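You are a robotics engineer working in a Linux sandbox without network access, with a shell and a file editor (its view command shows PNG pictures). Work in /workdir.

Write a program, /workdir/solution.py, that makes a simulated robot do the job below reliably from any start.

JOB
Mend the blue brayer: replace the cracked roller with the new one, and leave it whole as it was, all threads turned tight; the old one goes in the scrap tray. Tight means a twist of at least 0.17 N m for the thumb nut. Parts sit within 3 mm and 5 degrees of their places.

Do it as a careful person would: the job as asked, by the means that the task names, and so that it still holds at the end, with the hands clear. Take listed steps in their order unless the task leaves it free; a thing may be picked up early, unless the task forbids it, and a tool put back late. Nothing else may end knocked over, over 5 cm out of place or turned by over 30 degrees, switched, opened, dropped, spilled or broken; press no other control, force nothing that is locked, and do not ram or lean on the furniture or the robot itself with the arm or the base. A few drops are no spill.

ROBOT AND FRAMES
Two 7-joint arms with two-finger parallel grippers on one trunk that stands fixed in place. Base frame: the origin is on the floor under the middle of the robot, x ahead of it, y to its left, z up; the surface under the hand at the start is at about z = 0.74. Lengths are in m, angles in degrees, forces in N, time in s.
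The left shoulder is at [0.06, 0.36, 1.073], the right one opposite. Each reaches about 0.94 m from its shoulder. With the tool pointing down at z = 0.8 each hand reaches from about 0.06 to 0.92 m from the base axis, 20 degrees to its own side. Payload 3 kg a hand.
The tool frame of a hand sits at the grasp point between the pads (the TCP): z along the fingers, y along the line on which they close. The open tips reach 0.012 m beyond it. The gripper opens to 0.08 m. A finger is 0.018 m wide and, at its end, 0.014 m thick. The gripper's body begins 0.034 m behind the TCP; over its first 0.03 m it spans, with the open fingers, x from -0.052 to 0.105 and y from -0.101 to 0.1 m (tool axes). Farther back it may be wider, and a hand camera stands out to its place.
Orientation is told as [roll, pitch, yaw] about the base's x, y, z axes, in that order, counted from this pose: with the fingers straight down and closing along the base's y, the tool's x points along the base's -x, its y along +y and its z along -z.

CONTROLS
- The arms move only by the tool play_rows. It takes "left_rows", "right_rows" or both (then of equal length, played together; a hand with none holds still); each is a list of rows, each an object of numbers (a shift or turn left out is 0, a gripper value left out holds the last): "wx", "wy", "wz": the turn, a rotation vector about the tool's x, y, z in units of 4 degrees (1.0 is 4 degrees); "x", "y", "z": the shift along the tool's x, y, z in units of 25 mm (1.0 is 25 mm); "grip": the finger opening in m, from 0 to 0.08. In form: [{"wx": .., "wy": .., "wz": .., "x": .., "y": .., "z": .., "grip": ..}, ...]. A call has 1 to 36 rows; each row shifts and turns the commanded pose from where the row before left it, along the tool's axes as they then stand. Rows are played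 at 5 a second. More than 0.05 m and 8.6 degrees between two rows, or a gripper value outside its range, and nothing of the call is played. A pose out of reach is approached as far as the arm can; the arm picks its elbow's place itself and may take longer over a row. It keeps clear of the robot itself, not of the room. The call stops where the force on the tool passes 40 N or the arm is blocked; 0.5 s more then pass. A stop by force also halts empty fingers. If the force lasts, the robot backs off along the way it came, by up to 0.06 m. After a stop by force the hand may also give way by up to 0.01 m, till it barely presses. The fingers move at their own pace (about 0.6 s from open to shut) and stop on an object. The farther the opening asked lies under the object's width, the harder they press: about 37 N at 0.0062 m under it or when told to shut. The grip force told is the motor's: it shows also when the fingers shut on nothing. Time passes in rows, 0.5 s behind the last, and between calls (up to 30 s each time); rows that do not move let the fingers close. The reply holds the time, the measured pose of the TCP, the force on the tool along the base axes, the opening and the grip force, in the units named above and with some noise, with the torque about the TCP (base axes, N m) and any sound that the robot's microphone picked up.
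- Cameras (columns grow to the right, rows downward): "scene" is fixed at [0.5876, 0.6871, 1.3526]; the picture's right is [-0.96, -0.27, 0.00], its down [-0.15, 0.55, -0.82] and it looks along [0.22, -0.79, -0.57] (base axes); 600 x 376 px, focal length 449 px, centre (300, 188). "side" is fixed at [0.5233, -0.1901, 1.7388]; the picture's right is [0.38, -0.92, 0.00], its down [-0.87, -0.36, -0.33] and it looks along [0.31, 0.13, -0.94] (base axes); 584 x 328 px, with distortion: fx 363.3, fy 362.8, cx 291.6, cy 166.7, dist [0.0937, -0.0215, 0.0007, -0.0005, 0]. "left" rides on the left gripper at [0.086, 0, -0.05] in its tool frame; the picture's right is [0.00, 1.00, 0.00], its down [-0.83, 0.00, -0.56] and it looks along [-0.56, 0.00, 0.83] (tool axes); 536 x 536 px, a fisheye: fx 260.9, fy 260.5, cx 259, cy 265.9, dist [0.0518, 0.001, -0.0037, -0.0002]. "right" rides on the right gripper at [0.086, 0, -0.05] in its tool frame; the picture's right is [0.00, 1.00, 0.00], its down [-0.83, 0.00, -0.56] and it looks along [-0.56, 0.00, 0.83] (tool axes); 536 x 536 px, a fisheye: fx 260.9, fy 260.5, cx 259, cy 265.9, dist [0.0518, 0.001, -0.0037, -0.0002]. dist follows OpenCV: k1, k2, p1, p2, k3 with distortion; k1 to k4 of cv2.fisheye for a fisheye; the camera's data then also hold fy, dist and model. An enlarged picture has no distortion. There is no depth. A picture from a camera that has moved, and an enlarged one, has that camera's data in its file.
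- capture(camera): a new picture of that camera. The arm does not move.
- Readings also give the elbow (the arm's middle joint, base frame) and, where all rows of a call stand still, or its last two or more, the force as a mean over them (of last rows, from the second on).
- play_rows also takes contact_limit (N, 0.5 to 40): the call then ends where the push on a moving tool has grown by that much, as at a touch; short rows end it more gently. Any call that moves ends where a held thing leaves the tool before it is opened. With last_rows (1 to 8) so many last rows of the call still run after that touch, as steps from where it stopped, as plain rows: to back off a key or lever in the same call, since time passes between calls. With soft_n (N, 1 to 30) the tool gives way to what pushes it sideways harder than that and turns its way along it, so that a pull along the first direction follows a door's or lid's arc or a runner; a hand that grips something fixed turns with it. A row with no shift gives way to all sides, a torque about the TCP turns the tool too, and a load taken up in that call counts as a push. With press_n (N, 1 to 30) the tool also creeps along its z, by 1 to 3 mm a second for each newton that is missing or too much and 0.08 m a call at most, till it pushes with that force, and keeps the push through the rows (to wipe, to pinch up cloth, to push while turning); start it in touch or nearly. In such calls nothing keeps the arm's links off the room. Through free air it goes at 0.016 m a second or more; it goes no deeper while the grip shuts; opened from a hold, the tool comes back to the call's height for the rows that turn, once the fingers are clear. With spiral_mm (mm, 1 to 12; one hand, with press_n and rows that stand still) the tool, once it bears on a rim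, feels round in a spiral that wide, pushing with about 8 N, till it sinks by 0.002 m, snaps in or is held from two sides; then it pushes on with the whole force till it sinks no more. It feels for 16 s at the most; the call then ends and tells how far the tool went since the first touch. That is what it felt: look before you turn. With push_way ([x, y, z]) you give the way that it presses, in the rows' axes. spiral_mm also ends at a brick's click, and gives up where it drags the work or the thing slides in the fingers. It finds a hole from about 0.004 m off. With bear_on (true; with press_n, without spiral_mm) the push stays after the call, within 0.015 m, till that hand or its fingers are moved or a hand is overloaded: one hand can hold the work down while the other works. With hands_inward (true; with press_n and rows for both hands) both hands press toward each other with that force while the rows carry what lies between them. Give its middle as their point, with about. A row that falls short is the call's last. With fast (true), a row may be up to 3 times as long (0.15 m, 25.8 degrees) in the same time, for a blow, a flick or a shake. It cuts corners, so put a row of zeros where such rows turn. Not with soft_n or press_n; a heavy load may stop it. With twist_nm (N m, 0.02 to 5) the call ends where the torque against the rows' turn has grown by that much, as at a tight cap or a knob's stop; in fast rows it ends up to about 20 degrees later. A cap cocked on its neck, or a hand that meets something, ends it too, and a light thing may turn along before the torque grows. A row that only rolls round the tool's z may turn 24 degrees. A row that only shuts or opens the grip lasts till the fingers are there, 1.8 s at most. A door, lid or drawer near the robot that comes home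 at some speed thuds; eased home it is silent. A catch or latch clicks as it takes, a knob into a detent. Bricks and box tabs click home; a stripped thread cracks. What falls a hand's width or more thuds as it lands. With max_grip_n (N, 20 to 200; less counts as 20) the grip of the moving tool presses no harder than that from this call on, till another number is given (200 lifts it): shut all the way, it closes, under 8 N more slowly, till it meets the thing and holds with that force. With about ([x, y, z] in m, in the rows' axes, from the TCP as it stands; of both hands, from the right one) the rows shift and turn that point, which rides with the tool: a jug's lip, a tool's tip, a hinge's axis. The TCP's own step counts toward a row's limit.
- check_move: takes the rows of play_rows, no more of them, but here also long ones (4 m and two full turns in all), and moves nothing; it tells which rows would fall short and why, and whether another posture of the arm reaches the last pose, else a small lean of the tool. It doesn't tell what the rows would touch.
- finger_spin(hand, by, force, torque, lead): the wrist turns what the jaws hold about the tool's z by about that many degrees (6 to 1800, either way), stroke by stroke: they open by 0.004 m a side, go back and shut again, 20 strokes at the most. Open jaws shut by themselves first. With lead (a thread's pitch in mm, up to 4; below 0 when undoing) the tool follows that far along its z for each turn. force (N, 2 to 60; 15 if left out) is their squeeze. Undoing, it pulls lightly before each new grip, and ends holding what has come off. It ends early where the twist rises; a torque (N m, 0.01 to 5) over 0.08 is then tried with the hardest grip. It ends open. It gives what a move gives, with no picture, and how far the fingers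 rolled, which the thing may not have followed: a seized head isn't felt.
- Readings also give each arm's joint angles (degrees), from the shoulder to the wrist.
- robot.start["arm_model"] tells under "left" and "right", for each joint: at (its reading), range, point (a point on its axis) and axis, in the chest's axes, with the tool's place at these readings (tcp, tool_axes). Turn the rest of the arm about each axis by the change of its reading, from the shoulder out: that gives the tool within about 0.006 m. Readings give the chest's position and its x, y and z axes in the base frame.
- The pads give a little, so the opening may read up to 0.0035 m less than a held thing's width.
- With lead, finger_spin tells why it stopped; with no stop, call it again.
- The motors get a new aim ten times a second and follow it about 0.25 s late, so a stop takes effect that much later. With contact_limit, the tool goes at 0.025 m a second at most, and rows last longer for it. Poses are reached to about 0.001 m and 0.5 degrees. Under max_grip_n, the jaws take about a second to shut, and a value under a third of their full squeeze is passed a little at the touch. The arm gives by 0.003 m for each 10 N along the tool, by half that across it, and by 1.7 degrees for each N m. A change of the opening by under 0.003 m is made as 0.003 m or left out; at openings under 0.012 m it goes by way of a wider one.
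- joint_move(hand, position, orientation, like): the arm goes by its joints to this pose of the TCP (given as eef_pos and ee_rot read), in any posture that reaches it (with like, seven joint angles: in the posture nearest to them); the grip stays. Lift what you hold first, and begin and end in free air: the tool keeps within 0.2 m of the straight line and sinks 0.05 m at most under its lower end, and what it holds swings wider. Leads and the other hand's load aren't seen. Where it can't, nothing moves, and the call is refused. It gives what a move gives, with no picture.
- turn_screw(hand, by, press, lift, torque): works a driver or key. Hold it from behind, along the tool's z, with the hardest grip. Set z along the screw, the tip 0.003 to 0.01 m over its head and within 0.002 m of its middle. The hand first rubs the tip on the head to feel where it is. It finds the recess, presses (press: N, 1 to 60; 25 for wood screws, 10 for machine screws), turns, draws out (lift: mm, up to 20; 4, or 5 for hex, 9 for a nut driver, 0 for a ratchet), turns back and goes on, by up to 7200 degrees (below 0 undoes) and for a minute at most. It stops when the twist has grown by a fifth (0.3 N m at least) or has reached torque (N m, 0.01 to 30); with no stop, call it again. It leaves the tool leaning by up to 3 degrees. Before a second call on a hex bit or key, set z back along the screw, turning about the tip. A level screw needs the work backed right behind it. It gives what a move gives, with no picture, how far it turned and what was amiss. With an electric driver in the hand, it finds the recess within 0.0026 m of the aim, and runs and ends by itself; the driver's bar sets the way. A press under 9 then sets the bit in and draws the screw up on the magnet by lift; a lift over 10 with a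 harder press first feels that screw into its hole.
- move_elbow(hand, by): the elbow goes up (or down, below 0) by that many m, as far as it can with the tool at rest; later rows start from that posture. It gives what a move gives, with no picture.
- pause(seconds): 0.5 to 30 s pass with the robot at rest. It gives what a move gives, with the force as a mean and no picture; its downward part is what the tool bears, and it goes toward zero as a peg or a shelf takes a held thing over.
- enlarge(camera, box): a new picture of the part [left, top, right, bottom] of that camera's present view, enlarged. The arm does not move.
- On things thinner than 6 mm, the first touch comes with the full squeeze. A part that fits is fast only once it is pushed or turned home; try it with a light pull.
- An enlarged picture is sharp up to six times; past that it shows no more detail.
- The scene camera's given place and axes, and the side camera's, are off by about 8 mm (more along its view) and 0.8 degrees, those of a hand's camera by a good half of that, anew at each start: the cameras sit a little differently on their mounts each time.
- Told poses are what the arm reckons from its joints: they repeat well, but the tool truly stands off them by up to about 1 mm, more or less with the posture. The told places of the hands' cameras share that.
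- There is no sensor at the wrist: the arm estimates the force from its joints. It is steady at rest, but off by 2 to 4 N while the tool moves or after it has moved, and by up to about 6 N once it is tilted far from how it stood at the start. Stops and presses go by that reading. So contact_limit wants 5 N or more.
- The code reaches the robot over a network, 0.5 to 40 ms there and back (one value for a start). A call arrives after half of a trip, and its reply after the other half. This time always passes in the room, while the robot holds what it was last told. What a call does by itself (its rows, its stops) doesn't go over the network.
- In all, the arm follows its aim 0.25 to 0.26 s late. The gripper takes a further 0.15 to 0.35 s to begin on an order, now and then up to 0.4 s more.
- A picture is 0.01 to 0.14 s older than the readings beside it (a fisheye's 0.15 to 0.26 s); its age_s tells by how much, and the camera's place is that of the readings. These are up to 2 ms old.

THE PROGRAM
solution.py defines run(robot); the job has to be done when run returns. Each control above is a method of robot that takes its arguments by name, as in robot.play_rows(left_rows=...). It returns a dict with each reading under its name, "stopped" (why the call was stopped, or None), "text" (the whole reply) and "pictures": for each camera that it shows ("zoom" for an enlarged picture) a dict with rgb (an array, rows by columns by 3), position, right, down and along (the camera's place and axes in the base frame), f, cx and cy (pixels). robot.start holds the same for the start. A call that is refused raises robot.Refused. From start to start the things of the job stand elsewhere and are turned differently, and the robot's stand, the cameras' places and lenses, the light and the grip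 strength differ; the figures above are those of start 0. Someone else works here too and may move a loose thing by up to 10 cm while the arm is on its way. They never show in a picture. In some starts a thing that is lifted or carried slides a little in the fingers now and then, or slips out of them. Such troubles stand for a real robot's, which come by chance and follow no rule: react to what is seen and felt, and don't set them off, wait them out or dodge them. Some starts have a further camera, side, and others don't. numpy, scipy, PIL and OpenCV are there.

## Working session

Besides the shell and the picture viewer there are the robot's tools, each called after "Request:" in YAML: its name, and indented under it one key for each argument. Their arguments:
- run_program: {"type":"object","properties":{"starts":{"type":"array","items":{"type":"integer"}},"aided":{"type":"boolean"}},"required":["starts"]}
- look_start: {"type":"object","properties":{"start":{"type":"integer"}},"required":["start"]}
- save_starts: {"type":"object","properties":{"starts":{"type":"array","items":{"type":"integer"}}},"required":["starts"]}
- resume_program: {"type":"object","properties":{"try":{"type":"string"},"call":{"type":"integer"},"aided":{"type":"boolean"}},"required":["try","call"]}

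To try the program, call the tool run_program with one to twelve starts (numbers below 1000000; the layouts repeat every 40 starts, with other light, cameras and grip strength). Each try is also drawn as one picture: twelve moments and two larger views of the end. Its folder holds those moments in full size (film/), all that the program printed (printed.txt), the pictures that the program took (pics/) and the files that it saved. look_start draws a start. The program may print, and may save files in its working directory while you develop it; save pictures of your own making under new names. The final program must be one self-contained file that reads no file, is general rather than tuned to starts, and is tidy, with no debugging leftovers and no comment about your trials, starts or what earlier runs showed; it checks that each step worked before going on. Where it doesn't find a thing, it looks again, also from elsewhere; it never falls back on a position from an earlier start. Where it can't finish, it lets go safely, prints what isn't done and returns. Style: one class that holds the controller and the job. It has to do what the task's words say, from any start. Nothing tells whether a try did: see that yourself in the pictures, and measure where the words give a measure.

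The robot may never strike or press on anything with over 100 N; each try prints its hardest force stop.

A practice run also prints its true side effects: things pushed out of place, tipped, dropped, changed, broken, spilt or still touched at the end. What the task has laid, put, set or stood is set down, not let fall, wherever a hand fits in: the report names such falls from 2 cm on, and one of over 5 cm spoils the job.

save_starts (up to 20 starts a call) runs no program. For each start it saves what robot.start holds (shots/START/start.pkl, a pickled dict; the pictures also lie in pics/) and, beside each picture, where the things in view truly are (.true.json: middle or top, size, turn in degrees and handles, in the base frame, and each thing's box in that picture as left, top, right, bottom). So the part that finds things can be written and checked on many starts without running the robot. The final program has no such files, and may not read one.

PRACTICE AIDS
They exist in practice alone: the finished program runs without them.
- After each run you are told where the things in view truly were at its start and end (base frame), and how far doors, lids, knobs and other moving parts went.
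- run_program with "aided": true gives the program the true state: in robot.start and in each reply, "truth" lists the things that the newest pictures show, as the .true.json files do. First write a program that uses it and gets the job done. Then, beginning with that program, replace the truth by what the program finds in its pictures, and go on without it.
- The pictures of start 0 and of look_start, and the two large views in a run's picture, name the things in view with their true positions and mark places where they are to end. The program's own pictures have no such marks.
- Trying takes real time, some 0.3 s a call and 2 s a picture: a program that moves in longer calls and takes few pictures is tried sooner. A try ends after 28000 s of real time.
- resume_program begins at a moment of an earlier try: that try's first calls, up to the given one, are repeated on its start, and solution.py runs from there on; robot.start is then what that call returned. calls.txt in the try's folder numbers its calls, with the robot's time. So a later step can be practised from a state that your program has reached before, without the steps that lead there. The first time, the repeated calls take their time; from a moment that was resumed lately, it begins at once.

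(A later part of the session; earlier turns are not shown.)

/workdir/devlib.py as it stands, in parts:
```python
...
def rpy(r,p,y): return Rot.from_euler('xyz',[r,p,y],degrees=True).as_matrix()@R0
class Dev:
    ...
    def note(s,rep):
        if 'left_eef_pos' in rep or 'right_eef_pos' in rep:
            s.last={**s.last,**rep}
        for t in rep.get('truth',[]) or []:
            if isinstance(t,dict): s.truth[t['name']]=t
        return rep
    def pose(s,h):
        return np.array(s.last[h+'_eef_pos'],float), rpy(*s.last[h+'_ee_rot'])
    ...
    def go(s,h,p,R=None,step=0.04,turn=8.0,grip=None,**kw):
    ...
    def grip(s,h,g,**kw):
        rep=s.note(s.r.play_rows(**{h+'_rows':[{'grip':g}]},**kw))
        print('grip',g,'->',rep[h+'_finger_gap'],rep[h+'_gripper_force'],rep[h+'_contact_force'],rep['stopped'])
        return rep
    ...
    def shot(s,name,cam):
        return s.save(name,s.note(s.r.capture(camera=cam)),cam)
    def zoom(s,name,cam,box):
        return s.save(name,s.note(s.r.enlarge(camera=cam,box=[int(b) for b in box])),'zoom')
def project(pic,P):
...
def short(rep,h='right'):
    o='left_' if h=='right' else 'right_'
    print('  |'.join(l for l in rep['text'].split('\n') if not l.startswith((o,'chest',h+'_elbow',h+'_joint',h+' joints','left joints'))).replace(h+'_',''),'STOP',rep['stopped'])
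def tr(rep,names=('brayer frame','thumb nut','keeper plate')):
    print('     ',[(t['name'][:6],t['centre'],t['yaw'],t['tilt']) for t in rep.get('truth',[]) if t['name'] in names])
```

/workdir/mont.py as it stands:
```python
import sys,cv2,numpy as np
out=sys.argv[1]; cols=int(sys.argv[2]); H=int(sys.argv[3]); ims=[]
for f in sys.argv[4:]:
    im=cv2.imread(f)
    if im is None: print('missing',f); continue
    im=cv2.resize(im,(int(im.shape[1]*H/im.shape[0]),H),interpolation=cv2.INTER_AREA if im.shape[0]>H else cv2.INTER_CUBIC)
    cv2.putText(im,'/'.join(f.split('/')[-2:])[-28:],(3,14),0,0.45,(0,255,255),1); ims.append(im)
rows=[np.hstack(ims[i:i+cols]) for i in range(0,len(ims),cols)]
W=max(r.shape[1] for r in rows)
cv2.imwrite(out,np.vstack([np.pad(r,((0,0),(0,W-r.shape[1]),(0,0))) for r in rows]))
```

```bash
cd /workdir
cat > exp6.py <<'E'
def strokes(d,n,z,count,yaw0):
    h='right'
    for i in range(count):
        rows=[{'grip':0.0}]+d.rows(h,np.array([n[0],n[1],z(i)+0.0003]),rpy(0,0,yaw0+30))[:1]+[{'wz':-5.0}]*6
        rep=d.note(d.r.play_rows(right_rows=[{'grip':0.0}]+[{'wz':-5.0}]*6))
        L=d.last
        nut=min([t for t in rep['truth'] if t['name']=='thumb nut'],key=lambda t:np.hypot(t['centre'][0]-n[0],t['centre'][1]-n[1]))
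        if i%4==0 or i>18: print(i,L['right_eef_pos'],L['right_contact_force'],L['right_finger_gap'],L['left_contact_force'],rep['stopped'],nut['centre'],nut['yaw'],nut['tilt'],rep['time_s'])
        if i==count-1: break
        rows=[{'wz':5.0}]*6
        p,R=d.pose(h); dl=R.T@(np.array([n[0],n[1],z(i+1)])-p)/0.025
        rows[0]=dict(wz=5.0,x=float(dl[0]),y=float(dl[1]),z=float(dl[2]))
        rep=d.note(d.r.play_rows(right_rows=[{'grip':0.032}]+rows))
def run(robot):
    d=Dev(robot)
    h='right'
    R=rpy(0,0,30)
    nuts=[np.array(t['centre']) for t in robot.start['truth'] if t['name']=='thumb nut']
    o=(nuts[0]+nuts[1])/2
    Rl=Rot.from_euler('x',-20,degrees=True).as_matrix()@rpy(0,0,-89)
    d.go('left',[o[0]-0.002,o[1]+0.122,0.86],Rl,grip=0.05)
    d.go('left',[o[0]-0.002,o[1]+0.122,0.77],Rl,step=0.02)
    d.grip('left',0.0)
    parks=[np.array([0.57,-0.29]),np.array([0.57,-0.34])]
    for k,n in enumerate(nuts):
        d.go(h,[n[0],n[1],0.85],R,grip=0.032)
        d.go(h,[n[0],n[1],0.802],R,step=0.02)
        strokes(d,n,lambda i:0.802+max(0,i-13)*0.00033,23,0)
        p=d.pose(h)[0]
        rep=d.go(h,p+[0,0,0.025],step=0.004); tr(rep)
        d.go(h,p+[0,0,0.025],rpy(0,0,90))
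        pic=d.shot(f'held{k}',h); u,v=project(pic,d.pose(h)[0]-[0,0,0.015])[0]; d.zoom(f'heldz{k}',h,[u-90,v-90,u+90,v+90])
        d.go(h,[*parks[k],0.83])
        d.go(h,[*parks[k],0.765],step=0.02)
        rep=d.go(h,[*parks[k],0.752],step=0.002,contact_limit=6); short(rep); tr(rep)
        d.grip(h,0.04)
        d.go(h,[*parks[k],0.85]); tr(d.note(robot.capture(camera=h)))
E
cat devlib.py exp6.py > solution.py
```

```text
(no output)
```

Request:
run_program:
  starts: [6]
  aided: true

```text
start 6: the program crashed; ended at 187 s after 84 calls; force stops 1, the hardest at 49 N; side effects: br frame is still touched; br nut1 is still touched; picture: runs/008_start6/film.png
truly, at the start (base frame, m): brayer frame middle [0.619, -0.106, 0.766], turned 1.0 degrees; new roller middle [0.775, -0.205, 0.762], turned -131.0 degrees; keeper plate middle [0.621, -0.17, 0.786], turned 1.0 degrees; thumb nut middle [0.57, -0.149, 0.789], turned 1.0 degrees; thumb nut middle [0.67, -0.147, 0.789], turned 1.0 degrees; cracked roller middle [0.621, -0.19, 0.77], turned 1.0 degrees; scrap top [0.71, 0.2, 0.744], turned -87.0 degrees; scrap tray middle [0.71, 0.2, 0.755], turned -87.0 degrees; roller cradle middle [0.71, -0.34, 0.758], turned 0.0 degrees
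truly, at the end (base frame, m): brayer frame middle [0.621, -0.105, 0.766], turned 1.0 degrees; new roller middle [0.775, -0.205, 0.762], turned -131.0 degrees; keeper plate middle [0.621, -0.169, 0.786], turned 1.0 degrees; thumb nut middle [0.571, -0.289, 0.748], turned -162.0 degrees; thumb nut middle [0.671, -0.146, 0.793], turned -126.0 degrees; cracked roller middle [0.621, -0.189, 0.771], turned 1.0 degrees; scrap top [0.71, 0.2, 0.744], turned -87.0 degrees; roller cradle middle [0.71, -0.34, 0.758], turned 0.0 degrees; scrap tray middle [0.71, 0.2, 0.755], turned -87.0 degrees; leaflet middle [0.985, -0.052, 0.873], turned -95.0 degrees
he tool got
go right [ 0.57  -0.29   0.752] err [0.7 0.2 6.4] ang 0.00 t 128.5 F [0.8, -0.5, 0.5] gap 0.0235 []
time_s: 128.5  |eef_pos: [0.5707, -0.2898, 0.7584]  |ee_rot: [-0.2, 0.1, 89.9]  |contact_force: [0.8, -0.5, 0.5]  |ft_torque: [0.07, 0.12, 0.08]  |finger_gap: 0.0235  |gripper_force: 41.8  |stopped in row 6 (right hand): the force on the tool changed by as much as was asked; the commanded pose now lies on the row's line, as far along as the tool got STOP stopped in row 6 (right hand): the force on the tool changed by as much as was asked; the commanded pose now lies on the row's line, as far along as the tool got
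      [('brayer', [0.619, -0.106, 0.766], 1.0, 0), ('keeper', [0.62, -0.171, 0.786], 1.0, 0), ('thumb ', [0.571, -0.289, 0.748], -162.0, 0), ('thumb ', [0.67, -0.147, 0.789], 1.0, 0)]
grip 0.04 -> 0.0396 0.1 [0.9, -0.4, 0.5] None
go right [ 0.57 -0.29  0.85] err [-0.3 -0.3 -0.8] ang 0.14 t 130.8 F [-1.0, 0.7, -0.5] gap 0.0396 []
      [('brayer', [0.619, -0.106, 0.766], 1.0, 0), ('keeper', [0.62, -0.171, 0.786], 1.0, 0), ('thumb ', [0.571, -0.289, 0.748], -162.0, 0), ('thumb ', [0.67, -0.147, 0.789], 1.0, 0)]
go right [ 0.67  -0.147  0.85 ] err [-0.5  1.1  0. ] ang 0.49 t 133.2 F [-0.1, 0.2, -0.6] gap 0.0317 []
go right [ 0.67  -0.147  0.802] err [ 0.9 -0.6  0.1] ang 0.14 t 134.3 F [0.4, 0.1, 0.9] gap 0.0317 []
0 [0.6705, -0.1472, 0.8024] [2.3, 0.0, 1.4] 0.024 [1.1, 1.6, 3.2] None [0.671, -0.147, 0.789] 121.0 0 136.8
4 [0.6696, -0.1471, 0.8023] [2.3, -4.1, 3.5] 0.024 [0.2, 4.0, 6.1] None [0.67, -0.147, 0.791] -119.0 0 156.0
8 [0.6702, -0.1473, 0.8021] [0.4, -5.3, 3.4] 0.024 [0.0, 4.4, 8.6] None [0.67, -0.147, 0.792] 1.0 0 177.1
Traceback (most recent call last):
  File "solution.py", line 97, in run
    strokes(d,n,lambda i:0.802+max(0,i-13)*0.00033,23,0)
    ~~~~~~~^^^^^^^^^^^^^^^^^^^^^^^^^^^^^^^^^^^^^^^^^^^^^
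  File "solution.py", line 82, in strokes
    rep=d.note(d.r.play_rows(right_rows=[{'grip':0.032}]+rows))
               ~~~~~~~~~~~~~^^^^^^^^^^^^^^^^^^^^^^^^^^^^^^^^^^
Refused: row 2 steps farther than a row can; nothing moved
```

```bash
cd /workdir; cat runs/008*/printed.txt | cut -c1-330 | sed 's/, /,/g' | head -30 | tail -25; tail -1 runs/008*/calls.txt; R=runs/008_start6; python3 mont.py view/a.png 3 536 $R/held0.png $R/heldz0.png $R/heldz1.png
```

```text
0 [0.5694,-0.1487,0.8024] [-3.8,-0.7,0.8] 0.024 [0.0,2.5,3.5] None [0.57,-0.149,0.789] 122.0 0 11.7
4 [0.5699,-0.149,0.8025] [-4.9,-0.7,2.0] 0.0238 [0.9,2.5,5.8] None [0.57,-0.149,0.791] -111.0 0 31.5
8 [0.5702,-0.1492,0.8023] [-3.1,-2.2,3.7] 0.0235 [1.3,2.0,5.8] None [0.57,-0.149,0.792] 14.0 0 51.8
12 [0.5702,-0.149,0.8018] [-4.8,-1.0,-0.1] 0.0235 [1.4,2.0,7.2] None [0.57,-0.149,0.793] 136.0 0 71.4
16 [0.5703,-0.149,0.8033] [-4.9,-0.9,1.2] 0.0235 [1.8,1.8,7.1] None [0.571,-0.15,0.795] -102.0 0 90.4
19 [0.57,-0.1489,0.8039] [0.1,-1.8,0.9] 0.0235 [1.1,1.9,7.7] None [0.57,-0.148,0.795] -101.0 0 105.3
20 [0.5693,-0.149,0.8039] [0.2,0.1,2.2] 0.0235 [0.6,2.8,8.0] None [0.569,-0.148,0.795] 18.0 0 110.0
21 [0.5695,-0.1488,0.8048] [-3.9,2.7,1.4] 0.0235 [0.8,2.8,8.0] None [0.57,-0.149,0.795] 139.0 0 114.8
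22 [0.5704,-0.1491,0.8054] [-4.3,-0.8,1.1] 0.0235 [1.0,1.7,7.5] None [0.57,-0.149,0.795] -102.0 0 119.8
go right [ 0.5704 -0.1491  0.8304] err [ 0.4  0.3 -0.6] ang 0.52 t 121.7 F [-0.1,1.6,0.5] gap 0.0235 []
      [('brayer',[0.619,-0.106,0.766],1.0,0),('keeper',[0.62,-0.171,0.786],1.0,0),('thumb ',[0.571,-0.148,0.82],-102.0,0),('thumb ',[0.67,-0.147,0.789],1.0,0)]
go right [ 0.5704 -0.1491  0.8304] err [-0.2 -0.4  0.7] ang 0.35 t 123.8 F [1.9,-0.2,1.3] gap 0.0235 []
go right [ 0.57 -0.29  0.83] err [-1.3  1.  -0.1] ang 0.45 t 125.3 F [0.0,0.4,3.0] gap 0.0235 []
go right [ 0.57  -0.29   0.765] err [ 0.1 -0.6 -0.1] ang 0.14 t 126.7 F [1.3,-1.2,0.0] gap 0.0235 []
STOPPED stopped in row 6 (right hand): the force on the tool changed by as much as was asked; the commanded pose now lies on the row's line,as far along as the tool got
go right [ 0.57  -0.29   0.752] err [0.7 0.2 6.4] ang 0.00 t 128.5 F [0.8,-0.5,0.5] gap 0.0235 []
time_s: 128.5  |eef_pos: [0.5707,-0.2898,0.7584]  |ee_rot: [-0.2,0.1,89.9]  |contact_force: [0.8,-0.5,0.5]  |ft_torque: [0.07,0.12,0.08]  |finger_gap: 0.0235  |gripper_force: 41.8  |stopped in row 6 (right hand): the force on the tool changed by as much as was asked; the commanded pose now lies on the row's line,as far 
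      [('brayer',[0.619,-0.106,0.766],1.0,0),('keeper',[0.62,-0.171,0.786],1.0,0),('thumb ',[0.571,-0.289,0.748],-162.0,0),('thumb ',[0.67,-0.147,0.789],1.0,0)]
grip 0.04 -> 0.0396 0.1 [0.9,-0.4,0.5] None
go right [ 0.57 -0.29  0.85] err [-0.3 -0.3 -0.8] ang 0.14 t 130.8 F [-1.0,0.7,-0.5] gap 0.0396 []
      [('brayer',[0.619,-0.106,0.766],1.0,0),('keeper',[0.62,-0.171,0.786],1.0,0),('thumb ',[0.571,-0.289,0.748],-162.0,0),('thumb ',[0.67,-0.147,0.789],1.0,0)]
go right [ 0.67  -0.147  0.85 ] err [-0.5  1.1  0. ] ang 0.49 t 133.2 F [-0.1,0.2,-0.6] gap 0.0317 []
go right [ 0.67  -0.147  0.802] err [ 0.9 -0.6  0.1] ang 0.14 t 134.3 F [0.4,0.1,0.9] gap 0.0317 []
0 [0.6705,-0.1472,0.8024] [2.3,0.0,1.4] 0.024 [1.1,1.6,3.2] None [0.671,-0.147,0.789] 121.0 0 136.8
4 [0.6696,-0.1471,0.8023] [2.3,-4.1,3.5] 0.024 [0.2,4.0,6.1] None [0.67,-0.147,0.791] -119.0 0 156.0
83 187.1 s play_rows
missing runs/008_start6/heldz1.png[ WARN:0@0.021] global loadsave.cpp:275 findDecoder imread_('runs/008_start6/heldz1.png'): can't open/read file: check file path/integrity
```

View /workdir/view/a.png

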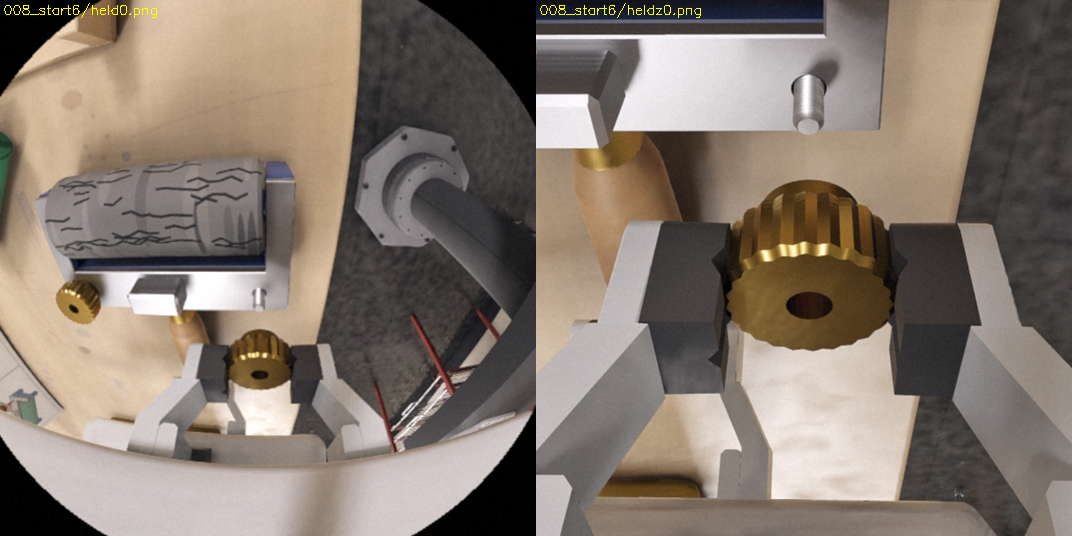

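```bash
cd /workdir; ls runs/008_start6/film; R=runs/008_start6/film; python3 mont.py view/a.png 2 420 $(ls $R/* | tail -6 | head -4)
```

```text
00_0s.png
01_12s.png
02_32s.png
03_42s.png
04_55s.png
05_76s.png
06_90s.png
07_110s.png
08_124s.png
09_139s.png
10_170s.png
11_187s.png
```

View /workdir/view/a.png

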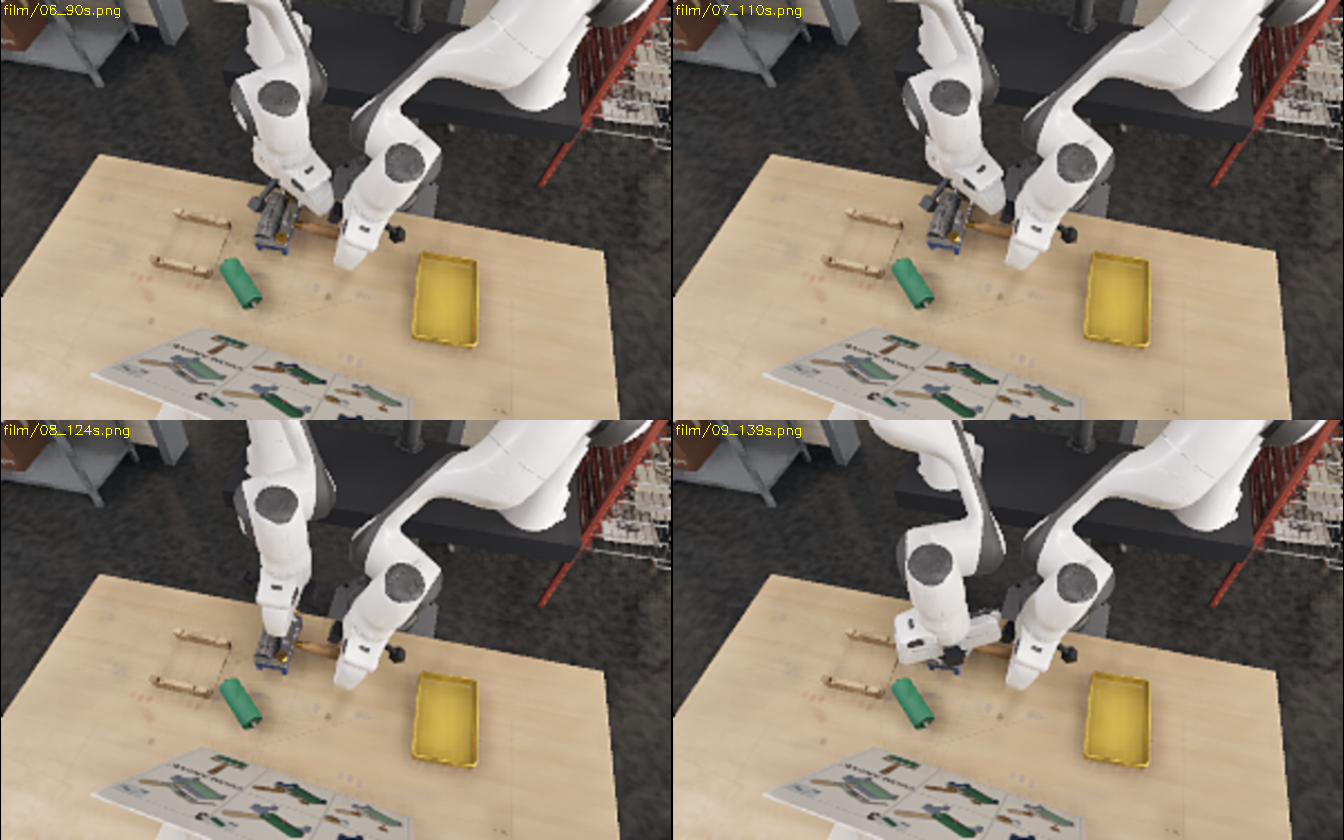

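```bash
cd /workdir; tail -6 runs/008_start6/calls.txt; cat > exp7.py <<'E'
def run(robot):
    d=Dev(robot)
    h='right'
    print(robot.start['text'])
    n=[0.67,-0.147]
    for i in range(3):
        rep=d.note(d.r.play_rows(right_rows=[{'grip':0.0}]+[{'wz':-5.0}]*6)); short(rep); short(rep,'left'); print(rep['right_joint angles'],rep['right_elbow'])
        if rep['stopped']: break
        rows=[{'wz':5.0}]*6
        p,R=d.pose(h); dl=R.T@(np.array([n[0],n[1],0.802])-p)/0.025
        rows[0]=dict(wz=5.0,x=float(dl[0]),y=float(dl[1]),z=float(dl[2]))
        print(rows[0])
        rep=d.note(d.r.play_rows(right_rows=[{'grip':0.032}]+rows)); short(rep)
        if rep['stopped']: break
    d.zoom('s','scene',[150,60,450,280])
    d.shot('l','left'); d.shot('r','right')
E
cat devlib.py exp7.py > solution.py
```

```text
78 174.6 s play_rows
79 177.1 s play_rows
80 179.6 s play_rows
81 182.0 s play_rows
82 184.7 s play_rows
83 187.1 s play_rows
```

Request:
resume_program:
  try: "runs/008_start6"
  call: 80
  aided: true

```text
start 6: the program ran to its end; ended at 185 s after 5 calls; force stops 1, the hardest at 55 N; side effects: br frame is still touched; picture: runs/009_start6/film.png
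truly, at the start (base frame, m): brayer frame middle [0.619, -0.106, 0.766], turned 1.0 degrees; new roller middle [0.775, -0.205, 0.762], turned -131.0 degrees; keeper plate middle [0.621, -0.17, 0.786], turned 1.0 degrees; thumb nut middle [0.57, -0.149, 0.789], turned 1.0 degrees; thumb nut middle [0.67, -0.147, 0.789], turned 1.0 degrees; cracked roller middle [0.621, -0.19, 0.77], turned 1.0 degrees; scrap top [0.71, 0.2, 0.744], turned -87.0 degrees; scrap tray middle [0.71, 0.2, 0.755], turned -87.0 degrees; roller cradle middle [0.71, -0.34, 0.758], turned 0.0 degrees
truly, at the end (base frame, m): brayer frame middle [0.62, -0.106, 0.766], turned 0.0 degrees; new roller middle [0.775, -0.205, 0.762], turned -131.0 degrees; keeper plate middle [0.62, -0.17, 0.786], turned 0.0 degrees; thumb nut middle [0.571, -0.289, 0.748], turned -162.0 degrees; thumb nut middle [0.67, -0.148, 0.792], turned 117.0 degrees; cracked roller middle [0.62, -0.19, 0.771], turned 0.0 degrees; scrap top [0.71, 0.2, 0.744], turned -87.0 degrees; roller cradle middle [0.71, -0.34, 0.758], turned 0.0 degrees; scrap tray middle [0.71, 0.2, 0.755], turned -87.0 degrees; leaflet middle [0.985, -0.052, 0.873], turned -95.0 degrees
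time_s: 179.6
left_eef_pos: [0.6202, -0.0237, 0.776]
left_ee_rot: [-0.4, -20.6, -88.7]
left_contact_force: [1.5, 5.3, 8.4]
left_ft_torque: [-0.43, 0.17, 0.0]
left_finger_gap: 0.0231
left_gripper_force: 42.1
left_joint angles: [9.1, 48.1, 24.7, 103.4, 1.4, 22.3, -65.3]
left_elbow: [0.3359, 0.2808, 1.2281]
right_eef_pos: [0.6693, -0.1453, 0.8015]
right_ee_rot: [0.5, -0.4, 29.6]
right_contact_force: [-0.8, -3.0, 1.2]
right_ft_torque: [0.18, 0.23, 0.28]
right_finger_gap: 0.0319
right_gripper_force: 0.0
right_joint angles: [11.1, 39.2, 8.6, 104.6, -8.1, 36.5, -5.3]
right_elbow: [0.3157, -0.2971, 1.2659]
right joints allow a turn about the tool's z of: [140.0, -230.0]
chest position: [0.0, -0.0, 1.073]
chest axes: [[1.0, 0.0, 0.0001], [0.0, 1.0, 0.0], [-0.0001, 0.0, 1.0]]
time_s: 182.0  |eef_pos: [0.6702, -0.1473, 0.8018]  |ee_rot: [0.2, -0.1, 149.1]  |contact_force: [-0.3, -5.8, 3.9]  |ft_torque: [-0.24, -0.01, 0.05]  |finger_gap: 0.0242  |gripper_force: 42.1 STOP None
time_s: 182.0  |eef_pos: [0.6201, -0.0238, 0.7762]  |ee_rot: [-0.2, -20.1, -88.7]  |contact_force: [0.3, 5.8, 9.6]  |ft_torque: [-0.1, 0.06, -0.06]  |finger_gap: 0.0231  |gripper_force: 41.9  |right joints allow a turn about the tool's z of: [260.0, -110.0] STOP None
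[-8.7, 44.3, 30.1, 102.7, -31.8, 41.9, -110.4] [0.335, -0.3601, 1.249]
{'wz': 5.0, 'x': -0.013040957056141186, 'y': -0.0061605653461892255, 'z': -0.007998804515379248}
time_s: 184.8  |eef_pos: [0.6708, -0.1448, 0.8048]  |ee_rot: [1.1, -0.9, 29.6]  |contact_force: [0.6, -0.9, -0.1]  |ft_torque: [0.18, 0.01, 0.03]  |finger_gap: 0.0321  |gripper_force: 0.0  |stops so far: 1, the hardest at 55 N  |stopped in row 7 (left hand): the force on the tool passed its limit at 55 N (the readings are from after the stop) (hand on the other arm); the commanded pose is now the measured one STOP stopped in row 7 (left hand): the force on the tool passed its limit at 55 N (the readings are from after the stop) (hand on the other arm); the commanded pose is now the measured one
```

```bash
cd /workdir
cat > exp8.py <<'E'
def run(robot):
    d=Dev(robot)
    d.go('left',[0.55,0.1,0.95],rpy(0,0,0),grip=0.03)
    # right camera level with the left hand, looking along +y
    def cam_pose(c,look,up=np.array([0,0,1.])):
        a=np.array(look)-c; a/=np.linalg.norm(a); r=np.cross(a,-up); r/=np.linalg.norm(r); dn=np.cross(a,r)
        M=np.array([[0,1,0],[-0.826,0,-0.563],[-0.563,0,0.826]]).T
        R=np.c_[r,dn,a]@np.linalg.inv(M); R=Rot.from_matrix(R).as_matrix()
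        return c-R@np.array([0.086,0,-0.05]),R
    c=np.array([0.55,-0.27,1.0]); p,R=cam_pose(c,[0.55,0.1,1.0])
    d.go('right',p,R)
    for k,(r,yaw) in enumerate([(0,0),(0,-90),(0,-180),(0,-45)]):
        d.go('left',[0.55,0.1,0.95],rpy(r,0,yaw))
        robot.pause(seconds=0.5)
        pic=d.shot(f'g{k}','right'); u,v=project(pic,[0.55,0.1,1.03])[0]; d.zoom(f'gz{k}','right',[u-105,v-105,u+105,v+105])
E
cat devlib.py exp8.py > solution.py
```

```text
(no output)
```

Request:
run_program:
  starts: [0]
  aided: true

```text
start 0: the program ran to its end; ended at 19 s after 18 calls; force stops 0; side effects: none; picture: runs/010_start0/film.png
truly, at the start (base frame, m): brayer frame middle [0.789, -0.077, 0.766], turned -17.0 degrees; new roller middle [0.94, -0.281, 0.762], turned -37.0 degrees; keeper plate middle [0.769, -0.139, 0.786], turned -17.0 degrees; thumb nut middle [0.728, -0.103, 0.789], turned -17.0 degrees; thumb nut middle [0.824, -0.132, 0.789], turned -17.0 degrees; cracked roller middle [0.764, -0.158, 0.77], turned -17.0 degrees; scrap top [0.81, 0.2, 0.744], turned -87.0 degrees; roller cradle middle [0.81, -0.34, 0.758], turned 0.0 degrees; scrap tray middle [0.81, 0.2, 0.755], turned -87.0 degrees
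truly, at the end (base frame, m): brayer frame middle [0.789, -0.077, 0.766], turned -17.0 degrees; new roller middle [0.94, -0.281, 0.762], turned -37.0 degrees; keeper plate middle [0.769, -0.139, 0.786], turned -17.0 degrees; thumb nut middle [0.728, -0.103, 0.789], turned -17.0 degrees; thumb nut middle [0.824, -0.132, 0.789], turned -17.0 degrees; cracked roller middle [0.764, -0.158, 0.77], turned -17.0 degrees; scrap top [0.81, 0.2, 0.744], turned -87.0 degrees; scrap tray middle [0.81, 0.2, 0.755], turned -87.0 degrees; roller cradle middle [0.81, -0.34, 0.758], turned 0.0 degrees
go left [0.55 0.1  0.95] err [-0.6  0.2  0.2] ang 0.14 t 1.2 F [2.2, 3.4, 0.2] gap 0.0303 []
go right [ 0.55   -0.1802  1.0429] err [-0.1  0.5  0.2] ang 0.35 t 4.3 F [1.1, -0.5, -1.7] gap 0.0799 []
go left [0.55 0.1  0.95] err [ 0.4 -0.2 -0.7] ang 0.14 t 5.0 F [0.7, 2.2, 0.4] gap 0.0303 []
go left [0.55 0.1  0.95] err [ 0.4 -0.7  0.3] ang 0.49 t 9.0 F [1.4, 0.3, -0.9] gap 0.0303 []
go left [0.55 0.1  0.95] err [-0.1  0.5  0. ] ang 0.46 t 13.0 F [0.3, 2.5, 0.9] gap 0.0303 []
go left [0.55 0.1  0.95] err [0.1 0.3 0.2] ang 0.37 t 18.0 F [1.0, 0.7, 0.9] gap 0.0303 []
```

```bash
cd /workdir; cat > gview.py <<'E'
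from devlib import *
import sys
ims=[]
for k in range(3):
    D=pickle.load(open(f'runs/010_start0/gz{k}.pkl','rb')); pic=D['pic']; im=cv2.resize(pic['rgb'][...,::-1],None,fx=1.3,fy=1.3)
    p=np.array(D['last']['left_eef_pos']); R=rpy(*D['last']['left_ee_rot'])
    ax=0 if k==0 else 1
    for a in np.arange(-0.12,0.121,0.02):
        for z in np.arange(0,-0.201,-0.02):
            q=np.zeros(3); q[ax]=a; q[2]=z
            if k==2: q=np.array([a,0,z])
            u,v=project(pic,p+R@q)[0]*1.3; cv2.circle(im,(int(u),int(v)),2,(0,0,255) if abs(a)<1e-6 or z==0 else (0,255,0),-1)
    ims.append(im)
cv2.imwrite('view/a.png',np.hstack(ims[:2]))
E
python3 gview.py
```

```text
(no output)
```

View /workdir/view/a.png

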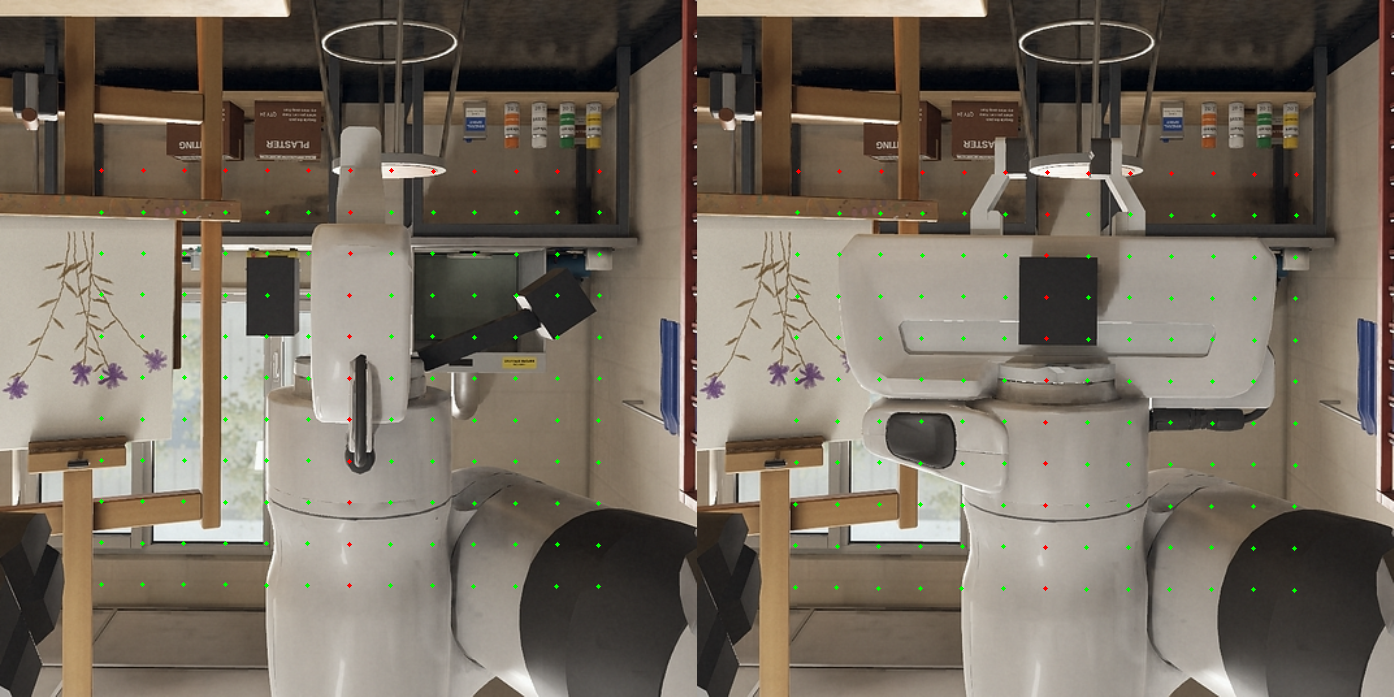

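```bash
cd /workdir
cat >> devlib.py <<'E'
def aim(d,h,p,R):
    p0,Rm=d.pose(h); dl=Rm.T@(np.array(p)-p0)/0.025; w=np.degrees(Rot.from_matrix(Rm.T@R).as_rotvec())/4
    return {k:float(v) for k,v in zip(('x','y','z','wx','wy','wz'),(*dl,*w))}
def nearest(rep,name,n):
    c=[t for t in rep['truth'] if t['name']==name]
    return min(c,key=lambda t:np.hypot(t['centre'][0]-n[0],t['centre'][1]-n[1])) if c else dict(centre=0,yaw=0,tilt=0)
def look(d,name,h,P,half=100):
    d.note(d.r.pause(seconds=0.5))
    pic=d.shot(name,h); u,v=project(pic,P)[0]; return d.zoom(name+'z',h,[max(0,u-half),max(0,v-half),min(535,u+half),min(535,v+half)])
def view(d,name,h,P,yaw,pitch=0,dist=0.16,half=130):
    R=rpy(0,pitch,yaw); al=R@np.array([-0.563,0,0.826]); p=np.array(P)-al*dist-R@np.array([0.086,0,-0.05])
    d.go(h,p,R); return look(d,name,h,P,half)
E
cat > exp9.py <<'E'
def strokes(d,n,z,count,lo,hold):
    h='right'
    for i in range(count):
        if i==0: rows=[{'grip':0.0}]+[{'wz':-1.0}]*6+[{'wz':-6.0}]*4
        else: rows=[aim(d,h,[n[0],n[1],z(i)],rpy(0,0,lo+120)),{'grip':0.032}]+[{'wz':6.0}]*5+[{},{'grip':0.0}]+[{'wz':-6.0}]*5
        rep=d.note(d.r.play_rows(right_rows=rows,left_rows=[{}]*len(rows)))
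        L=d.last; nut=nearest(rep,'thumb nut',n)
        if i%4==0 or i>18 or rep['stopped']: print(i,L['right_eef_pos'],L['right_ee_rot'],L['right_contact_force'],L['right_finger_gap'],'L',L['left_eef_pos'],L['left_finger_gap'],L['left_contact_force'],rep['stopped'],nut['centre'],nut['yaw'],nut['tilt'],rep['time_s'])
def run(robot):
    d=Dev(robot)
    h='right'
    nuts=[np.array(t['centre']) for t in robot.start['truth'] if t['name']=='thumb nut']
    o=(nuts[0]+nuts[1])/2
    for k,yaw in enumerate((0,90,180)): view(d,f'cal{k}',h,o+[0,-0.01,0],yaw)
    Rl=Rot.from_euler('x',-20,degrees=True).as_matrix()@rpy(0,0,-89)
    d.go(h,[0.6,-0.25,0.88],rpy(0,0,90))
    d.go('left',[o[0]-0.002,o[1]+0.122,0.86],Rl,grip=0.05)
    d.go('left',[o[0]-0.002,o[1]+0.122,0.766],Rl,step=0.02)
    d.grip('left',0.0)
    parks=[np.array([0.57,-0.29]),np.array([0.57,-0.34])]
    for k,n in enumerate(nuts):
        lo=(5,55)[k]; R=rpy(0,0,lo)
        d.go(h,[n[0],n[1],0.85],rpy(0,0,90),grip=0.032)
        d.go(h,[n[0],n[1],0.85],R,grip=0.032)
        d.go(h,[n[0],n[1],0.803],R,step=0.02)
        strokes(d,n,lambda i:0.803+max(0,i-16)*0.00033,23,lo,None)
        p=d.pose(h)[0]
        rep=d.go(h,p+[0,0,0.025],step=0.004); tr(rep)
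        d.go(h,p+[0,0,0.025],rpy(0,0,90))
        look(d,f'held{k}',h,d.pose(h)[0]-[0,0,0.015])
        d.go(h,[*parks[k],0.83])
        d.go(h,[*parks[k],0.765],step=0.02)
        rep=d.go(h,[*parks[k],0.752],step=0.002,contact_limit=6); tr(rep)
        d.grip(h,0.04)
        d.go(h,[*parks[k],0.85]); look(d,f'parked{k}',h,[*parks[k],0.75])
    d.go(h,[o[0],o[1]-0.02,0.86],rpy(0,0,91)); look(d,'nonuts',h,o,130)
E
cat devlib.py exp9.py > solution.py
```

```text
(no output)
```

Request:
run_program:
  starts: [6]
  aided: true

```text
start 6: the program ran to its end; ended at 264 s after 98 calls; force stops 0; side effects: br frame is still touched; picture: runs/011_start6/film.png
truly, at the start (base frame, m): brayer frame middle [0.619, -0.106, 0.766], turned 1.0 degrees; new roller middle [0.775, -0.205, 0.762], turned -131.0 degrees; keeper plate middle [0.621, -0.17, 0.786], turned 1.0 degrees; thumb nut middle [0.57, -0.149, 0.789], turned 1.0 degrees; thumb nut middle [0.67, -0.147, 0.789], turned 1.0 degrees; cracked roller middle [0.621, -0.19, 0.77], turned 1.0 degrees; scrap top [0.71, 0.2, 0.744], turned -87.0 degrees; scrap tray middle [0.71, 0.2, 0.755], turned -87.0 degrees; roller cradle middle [0.71, -0.34, 0.758], turned 0.0 degrees
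truly, at the end (base frame, m): brayer frame middle [0.619, -0.106, 0.766], turned 1.0 degrees; new roller middle [0.775, -0.205, 0.762], turned -131.0 degrees; keeper plate middle [0.621, -0.17, 0.786], turned 1.0 degrees; thumb nut middle [0.57, -0.29, 0.748], turned -163.0 degrees; thumb nut middle [0.569, -0.339, 0.748], turned 165.0 degrees; cracked roller middle [0.62, -0.19, 0.77], turned 1.0 degrees; scrap top [0.71, 0.2, 0.744], turned -87.0 degrees; roller cradle middle [0.71, -0.34, 0.758], turned 0.0 degrees; scrap tray middle [0.71, 0.2, 0.755], turned -87.0 degrees; leaflet middle [0.985, -0.052, 0.873], turned -95.0 degrees
.8] None [0.669, -0.147, 0.791] -117.0 0 165.7
8 [0.6698, -0.1469, 0.8038] [0.1, 0.2, 175.1] [0.6, 1.0, 1.4] 0.0235 L [0.6189, -0.0253, 0.7652] 0.0273 [1.5, 1.4, 0.7] None [0.67, -0.147, 0.792] 7.0 0 184.5
12 [0.6699, -0.1467, 0.803] [0.1, 0.0, 174.8] [-2.8, -0.9, 1.8] 0.0235 L [0.6189, -0.0252, 0.7652] 0.0273 [0.0, 1.2, 1.5] None [0.67, -0.147, 0.793] 128.0 0 202.3
16 [0.6698, -0.1473, 0.802] [0.2, 0.1, 175.0] [2.2, 0.7, -0.3] 0.0238 L [0.6186, -0.0254, 0.7651] 0.0273 [-0.2, -1.2, 1.5] None [0.669, -0.147, 0.795] -110.0 0 220.3
19 [0.6697, -0.1468, 0.8036] [0.1, -0.1, 174.9] [0.1, 0.0, 1.2] 0.0235 L [0.6187, -0.0253, 0.7651] 0.0273 [0.7, 0.5, 2.6] None [0.67, -0.146, 0.795] -110.0 0 233.6
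20 [0.67, -0.1472, 0.8041] [0.1, 0.0, 174.7] [-0.6, -0.2, 1.5] 0.0235 L [0.6187, -0.0253, 0.7651] 0.0273 [-0.4, 1.8, 2.5] None [0.67, -0.147, 0.795] 10.0 0 238.0
21 [0.6698, -0.1469, 0.805] [0.0, 0.0, 175.5] [-0.3, 0.8, 1.6] 0.0235 L [0.6189, -0.0254, 0.7651] 0.0273 [1.5, 0.8, 1.7] None [0.671, -0.147, 0.795] 131.0 0 242.2
22 [0.6706, -0.1471, 0.8048] [-0.1, 0.0, 174.6] [-0.2, 0.2, 1.2] 0.0235 L [0.6188, -0.0252, 0.7651] 0.0273 [1.6, 0.6, 1.6] None [0.67, -0.147, 0.795] -110.0 0 246.7
go right [ 0.6706 -0.1471  0.8298] err [-0.2  0.3 -0.1] ang 0.10 t 248.7 F [-0.4, -0.1, -0.1] gap 0.0235 []
      [('brayer', [0.619, -0.105, 0.766], 1.0, 0), ('keeper', [0.621, -0.17, 0.786], 1.0, 0), ('thumb ', [0.57, -0.29, 0.748], -163.0, 0), ('thumb ', [0.67, -0.146, 0.82], -110.0, 0)]
go right [ 0.6706 -0.1471  0.8298] err [-0.5  0.   0.4] ang 0.10 t 251.4 F [0.0, -0.2, -1.4] gap 0.0235 []
go right [ 0.57 -0.34  0.83] err [-0.2  0.1  0.2] ang 0.10 t 254.3 F [1.2, 1.4, 0.5] gap 0.0235 []
go right [ 0.57  -0.34   0.765] err [ 0.4 -0.1 -0.1] ang 0.14 t 255.7 F [1.4, -1.3, -0.9] gap 0.0235 []
STOPPED stopped in row 6 (right hand): the force on the tool changed by as much as was asked; the commanded pose now lies on the row's line, as far along as the tool got
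go right [ 0.57  -0.34   0.752] err [-0.6  0.5  5.8] ang 0.10 t 257.4 F [1.1, -0.8, -0.3] gap 0.0235 []
      [('brayer', [0.619, -0.105, 0.766], 1.0, 0), ('keeper', [0.62, -0.17, 0.786], 1.0, 0), ('thumb ', [0.57, -0.29, 0.748], -163.0, 0), ('thumb ', [0.569, -0.339, 0.748], 165.0, 0)]
grip 0.04 -> 0.0396 0.0 [1.3, -1.0, -0.2] None
go right [ 0.57 -0.34  0.85] err [-0.4 -0.4  0.1] ang 0.10 t 259.7 F [0.6, 0.6, -0.8] gap 0.0396 []
go right [ 0.62  -0.168  0.86 ] err [ 0.5 -0.3  0.9] ang 0.17 t 262.6 F [-0.1, -1.2, 0.2] gap 0.0396 []
```

```bash
cd /workdir; cat runs/011*/printed.txt | cut -c1-250 | sed 's/, /,/g' | grep -v '^go' | head -30; tail -1 runs/011*/calls.txt
```

```text
grip 0.0 -> 0.0273 42.4 [0.1,1.0,0.5] None
0 [0.5701,-0.1489,0.8036] [0.1,0.1,125.6] [0.7,0.1,0.1] 0.0231 L [0.6185,-0.0254,0.7658] 0.0273 [-0.8,2.8,1.0] None [0.57,-0.149,0.789] 111.0 0 28.3
4 [0.57,-0.1487,0.8034] [0.0,0.1,125.0] [-0.9,-0.8,2.6] 0.0235 L [0.6187,-0.0256,0.7658] 0.0273 [0.1,1.4,2.9] None [0.57,-0.149,0.791] -130.0 0 46.1
8 [0.5698,-0.1489,0.8031] [-0.2,0.0,125.3] [-4.5,0.5,5.3] 0.0235 L [0.6186,-0.0255,0.7658] 0.0273 [0.8,0.5,2.4] None [0.57,-0.149,0.792] -9.0 0 64.4
12 [0.5702,-0.1495,0.8027] [0.1,-0.2,124.8] [-0.4,1.3,0.8] 0.0235 L [0.6185,-0.026,0.7658] 0.0273 [0.1,-0.4,2.8] None [0.57,-0.149,0.793] 111.0 0 82.5
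16 [0.57,-0.1491,0.8027] [-0.2,0.0,124.9] [0.5,1.0,0.1] 0.0235 L [0.6184,-0.0256,0.7658] 0.0275 [0.6,2.6,3.5] None [0.57,-0.149,0.795] -129.0 0 101.0
19 [0.5702,-0.1488,0.8039] [-0.1,-0.2,125.2] [0.4,2.1,0.8] 0.0235 L [0.6186,-0.0253,0.7658] 0.0273 [0.8,3.4,2.7] None [0.57,-0.148,0.795] -129.0 0 114.8
20 [0.5704,-0.1494,0.8045] [0.3,0.1,124.8] [-0.2,-0.3,2.6] 0.0235 L [0.6185,-0.0254,0.7658] 0.0273 [0.1,2.3,2.4] None [0.569,-0.148,0.795] -8.0 1 119.4
21 [0.5692,-0.1485,0.8045] [-0.3,0.1,125.1] [0.9,-0.3,1.6] 0.0235 L [0.6185,-0.0254,0.7658] 0.0273 [-0.3,2.7,2.3] None [0.569,-0.148,0.795] 112.0 1 123.7
22 [0.57,-0.1494,0.8054] [0.2,-0.1,125.3] [-1.4,0.2,1.1] 0.0235 L [0.6185,-0.0255,0.7658] 0.0273 [0.7,1.1,1.8] None [0.57,-0.149,0.795] -128.0 1 128.3
      [('brayer',[0.619,-0.106,0.766],1.0,0),('keeper',[0.62,-0.17,0.786],1.0,0),('thumb ',[0.57,-0.149,0.819],-128.0,1),('thumb ',[0.67,-0.147,0.789],1.0,0)]
STOPPED stopped in row 5 (right hand): the force on the tool changed by as much as was asked; the commanded pose now lies on the row's line,as far along as the tool got
      [('brayer',[0.619,-0.106,0.766],1.0,0),('keeper',[0.62,-0.17,0.786],1.0,0),('thumb ',[0.57,-0.29,0.748],-163.0,0),('thumb ',[0.67,-0.147,0.789],1.0,0)]
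grip 0.04 -> 0.0396 0.1 [1.7,-0.3,1.1] None
0 [0.6698,-0.1468,0.8029] [0.0,0.1,175.4] [-1.9,-0.4,1.2] 0.024 L [0.6188,-0.0253,0.7656] 0.0275 [1.5,2.3,1.8] None [0.67,-0.147,0.789] 121.0 0 147.9
4 [0.6695,-0.1471,0.8027] [0.0,0.1,174.9] [0.6,0.0,-0.4] 0.0238 L [0.6185,-0.0252,0.7653] 0.0273 [-0.5,1.6,0.8] None [0.669,-0.147,0.791] -117.0 0 165.7
8 [0.6698,-0.1469,0.8038] [0.1,0.2,175.1] [0.6,1.0,1.4] 0.0235 L [0.6189,-0.0253,0.7652] 0.0273 [1.5,1.4,0.7] None [0.67,-0.147,0.792] 7.0 0 184.5
12 [0.6699,-0.1467,0.803] [0.1,0.0,174.8] [-2.8,-0.9,1.8] 0.0235 L [0.6189,-0.0252,0.7652] 0.0273 [0.0,1.2,1.5] None [0.67,-0.147,0.793] 128.0 0 202.3
16 [0.6698,-0.1473,0.802] [0.2,0.1,175.0] [2.2,0.7,-0.3] 0.0238 L [0.6186,-0.0254,0.7651] 0.0273 [-0.2,-1.2,1.5] None [0.669,-0.147,0.795] -110.0 0 220.3
19 [0.6697,-0.1468,0.8036] [0.1,-0.1,174.9] [0.1,0.0,1.2] 0.0235 L [0.6187,-0.0253,0.7651] 0.0273 [0.7,0.5,2.6] None [0.67,-0.146,0.795] -110.0 0 233.6
20 [0.67,-0.1472,0.8041] [0.1,0.0,174.7] [-0.6,-0.2,1.5] 0.0235 L [0.6187,-0.0253,0.7651] 0.0273 [-0.4,1.8,2.5] None [0.67,-0.147,0.795] 10.0 0 238.0
21 [0.6698,-0.1469,0.805] [0.0,0.0,175.5] [-0.3,0.8,1.6] 0.0235 L [0.6189,-0.0254,0.7651] 0.0273 [1.5,0.8,1.7] None [0.671,-0.147,0.795] 131.0 0 242.2
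22 [0.6706,-0.1471,0.8048] [-0.1,0.0,174.6] [-0.2,0.2,1.2] 0.0235 L [0.6188,-0.0252,0.7651] 0.0273 [1.6,0.6,1.6] None [0.67,-0.147,0.795] -110.0 0 246.7
      [('brayer',[0.619,-0.105,0.766],1.0,0),('keeper',[0.621,-0.17,0.786],1.0,0),('thumb ',[0.57,-0.29,0.748],-163.0,0),('thumb ',[0.67,-0.146,0.82],-110.0,0)]
STOPPED stopped in row 6 (right hand): the force on the tool changed by as much as was asked; the commanded pose now lies on the row's line,as far along as the tool got
      [('brayer',[0.619,-0.105,0.766],1.0,0),('keeper',[0.62,-0.17,0.786],1.0,0),('thumb ',[0.57,-0.29,0.748],-163.0,0),('thumb ',[0.569,-0.339,0.748],165.0,0)]
grip 0.04 -> 0.0396 0.0 [1.3,-1.0,-0.2] None
98 263.7 s enlarge
```

```bash
cd /workdir
cat > exp10.py <<'E'
def run(robot):
    d=Dev(robot)
    d.note(robot.pause(seconds=0.5))
    h='right'
    o=np.array([0.620,-0.148,0.79])
    R=rpy(0,0,91)
    d.go(h,[o[0],o[1],0.83],R,grip=0.036)
    d.go(h,[o[0],o[1],0.7965],R,step=0.01)
    look(d,'lug',h,o,130)
    d.grip(h,0.0)
    rep=d.go(h,[o[0],o[1],0.825],R,step=0.004); tr(rep)
    look(d,'keeperheld',h,o+[0,-0.01,0.01],150)
    d.go(h,[0.62,-0.46,0.83],R)
    d.go(h,[0.62,-0.46,0.768],R,step=0.02)
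    rep=d.go(h,[0.62,-0.46,0.755],R,step=0.002,contact_limit=6)
    d.grip(h,0.04)
    d.go(h,[0.62,-0.46,0.84],R); look(d,'keeperparked',h,[0.62,-0.48,0.745],130)
    tr(d.note(robot.capture(camera=h)))
    d.go(h,[0.62,-0.3,0.88],R)
    view(d,'bare0',h,o+[0,-0.02,-0.01],91,dist=0.15)
    view(d,'bare1',h,o+[0,-0.02,-0.01],30,dist=0.15)
    view(d,'bare2',h,o+[0,-0.02,-0.01],150,dist=0.15)
    d.go(h,[0.62,-0.11,0.9],R); look(d,'bare3',h,o+[0,-0.02,-0.01],110)
E
cat devlib.py exp10.py > solution.py
```

```text
(no output)
```

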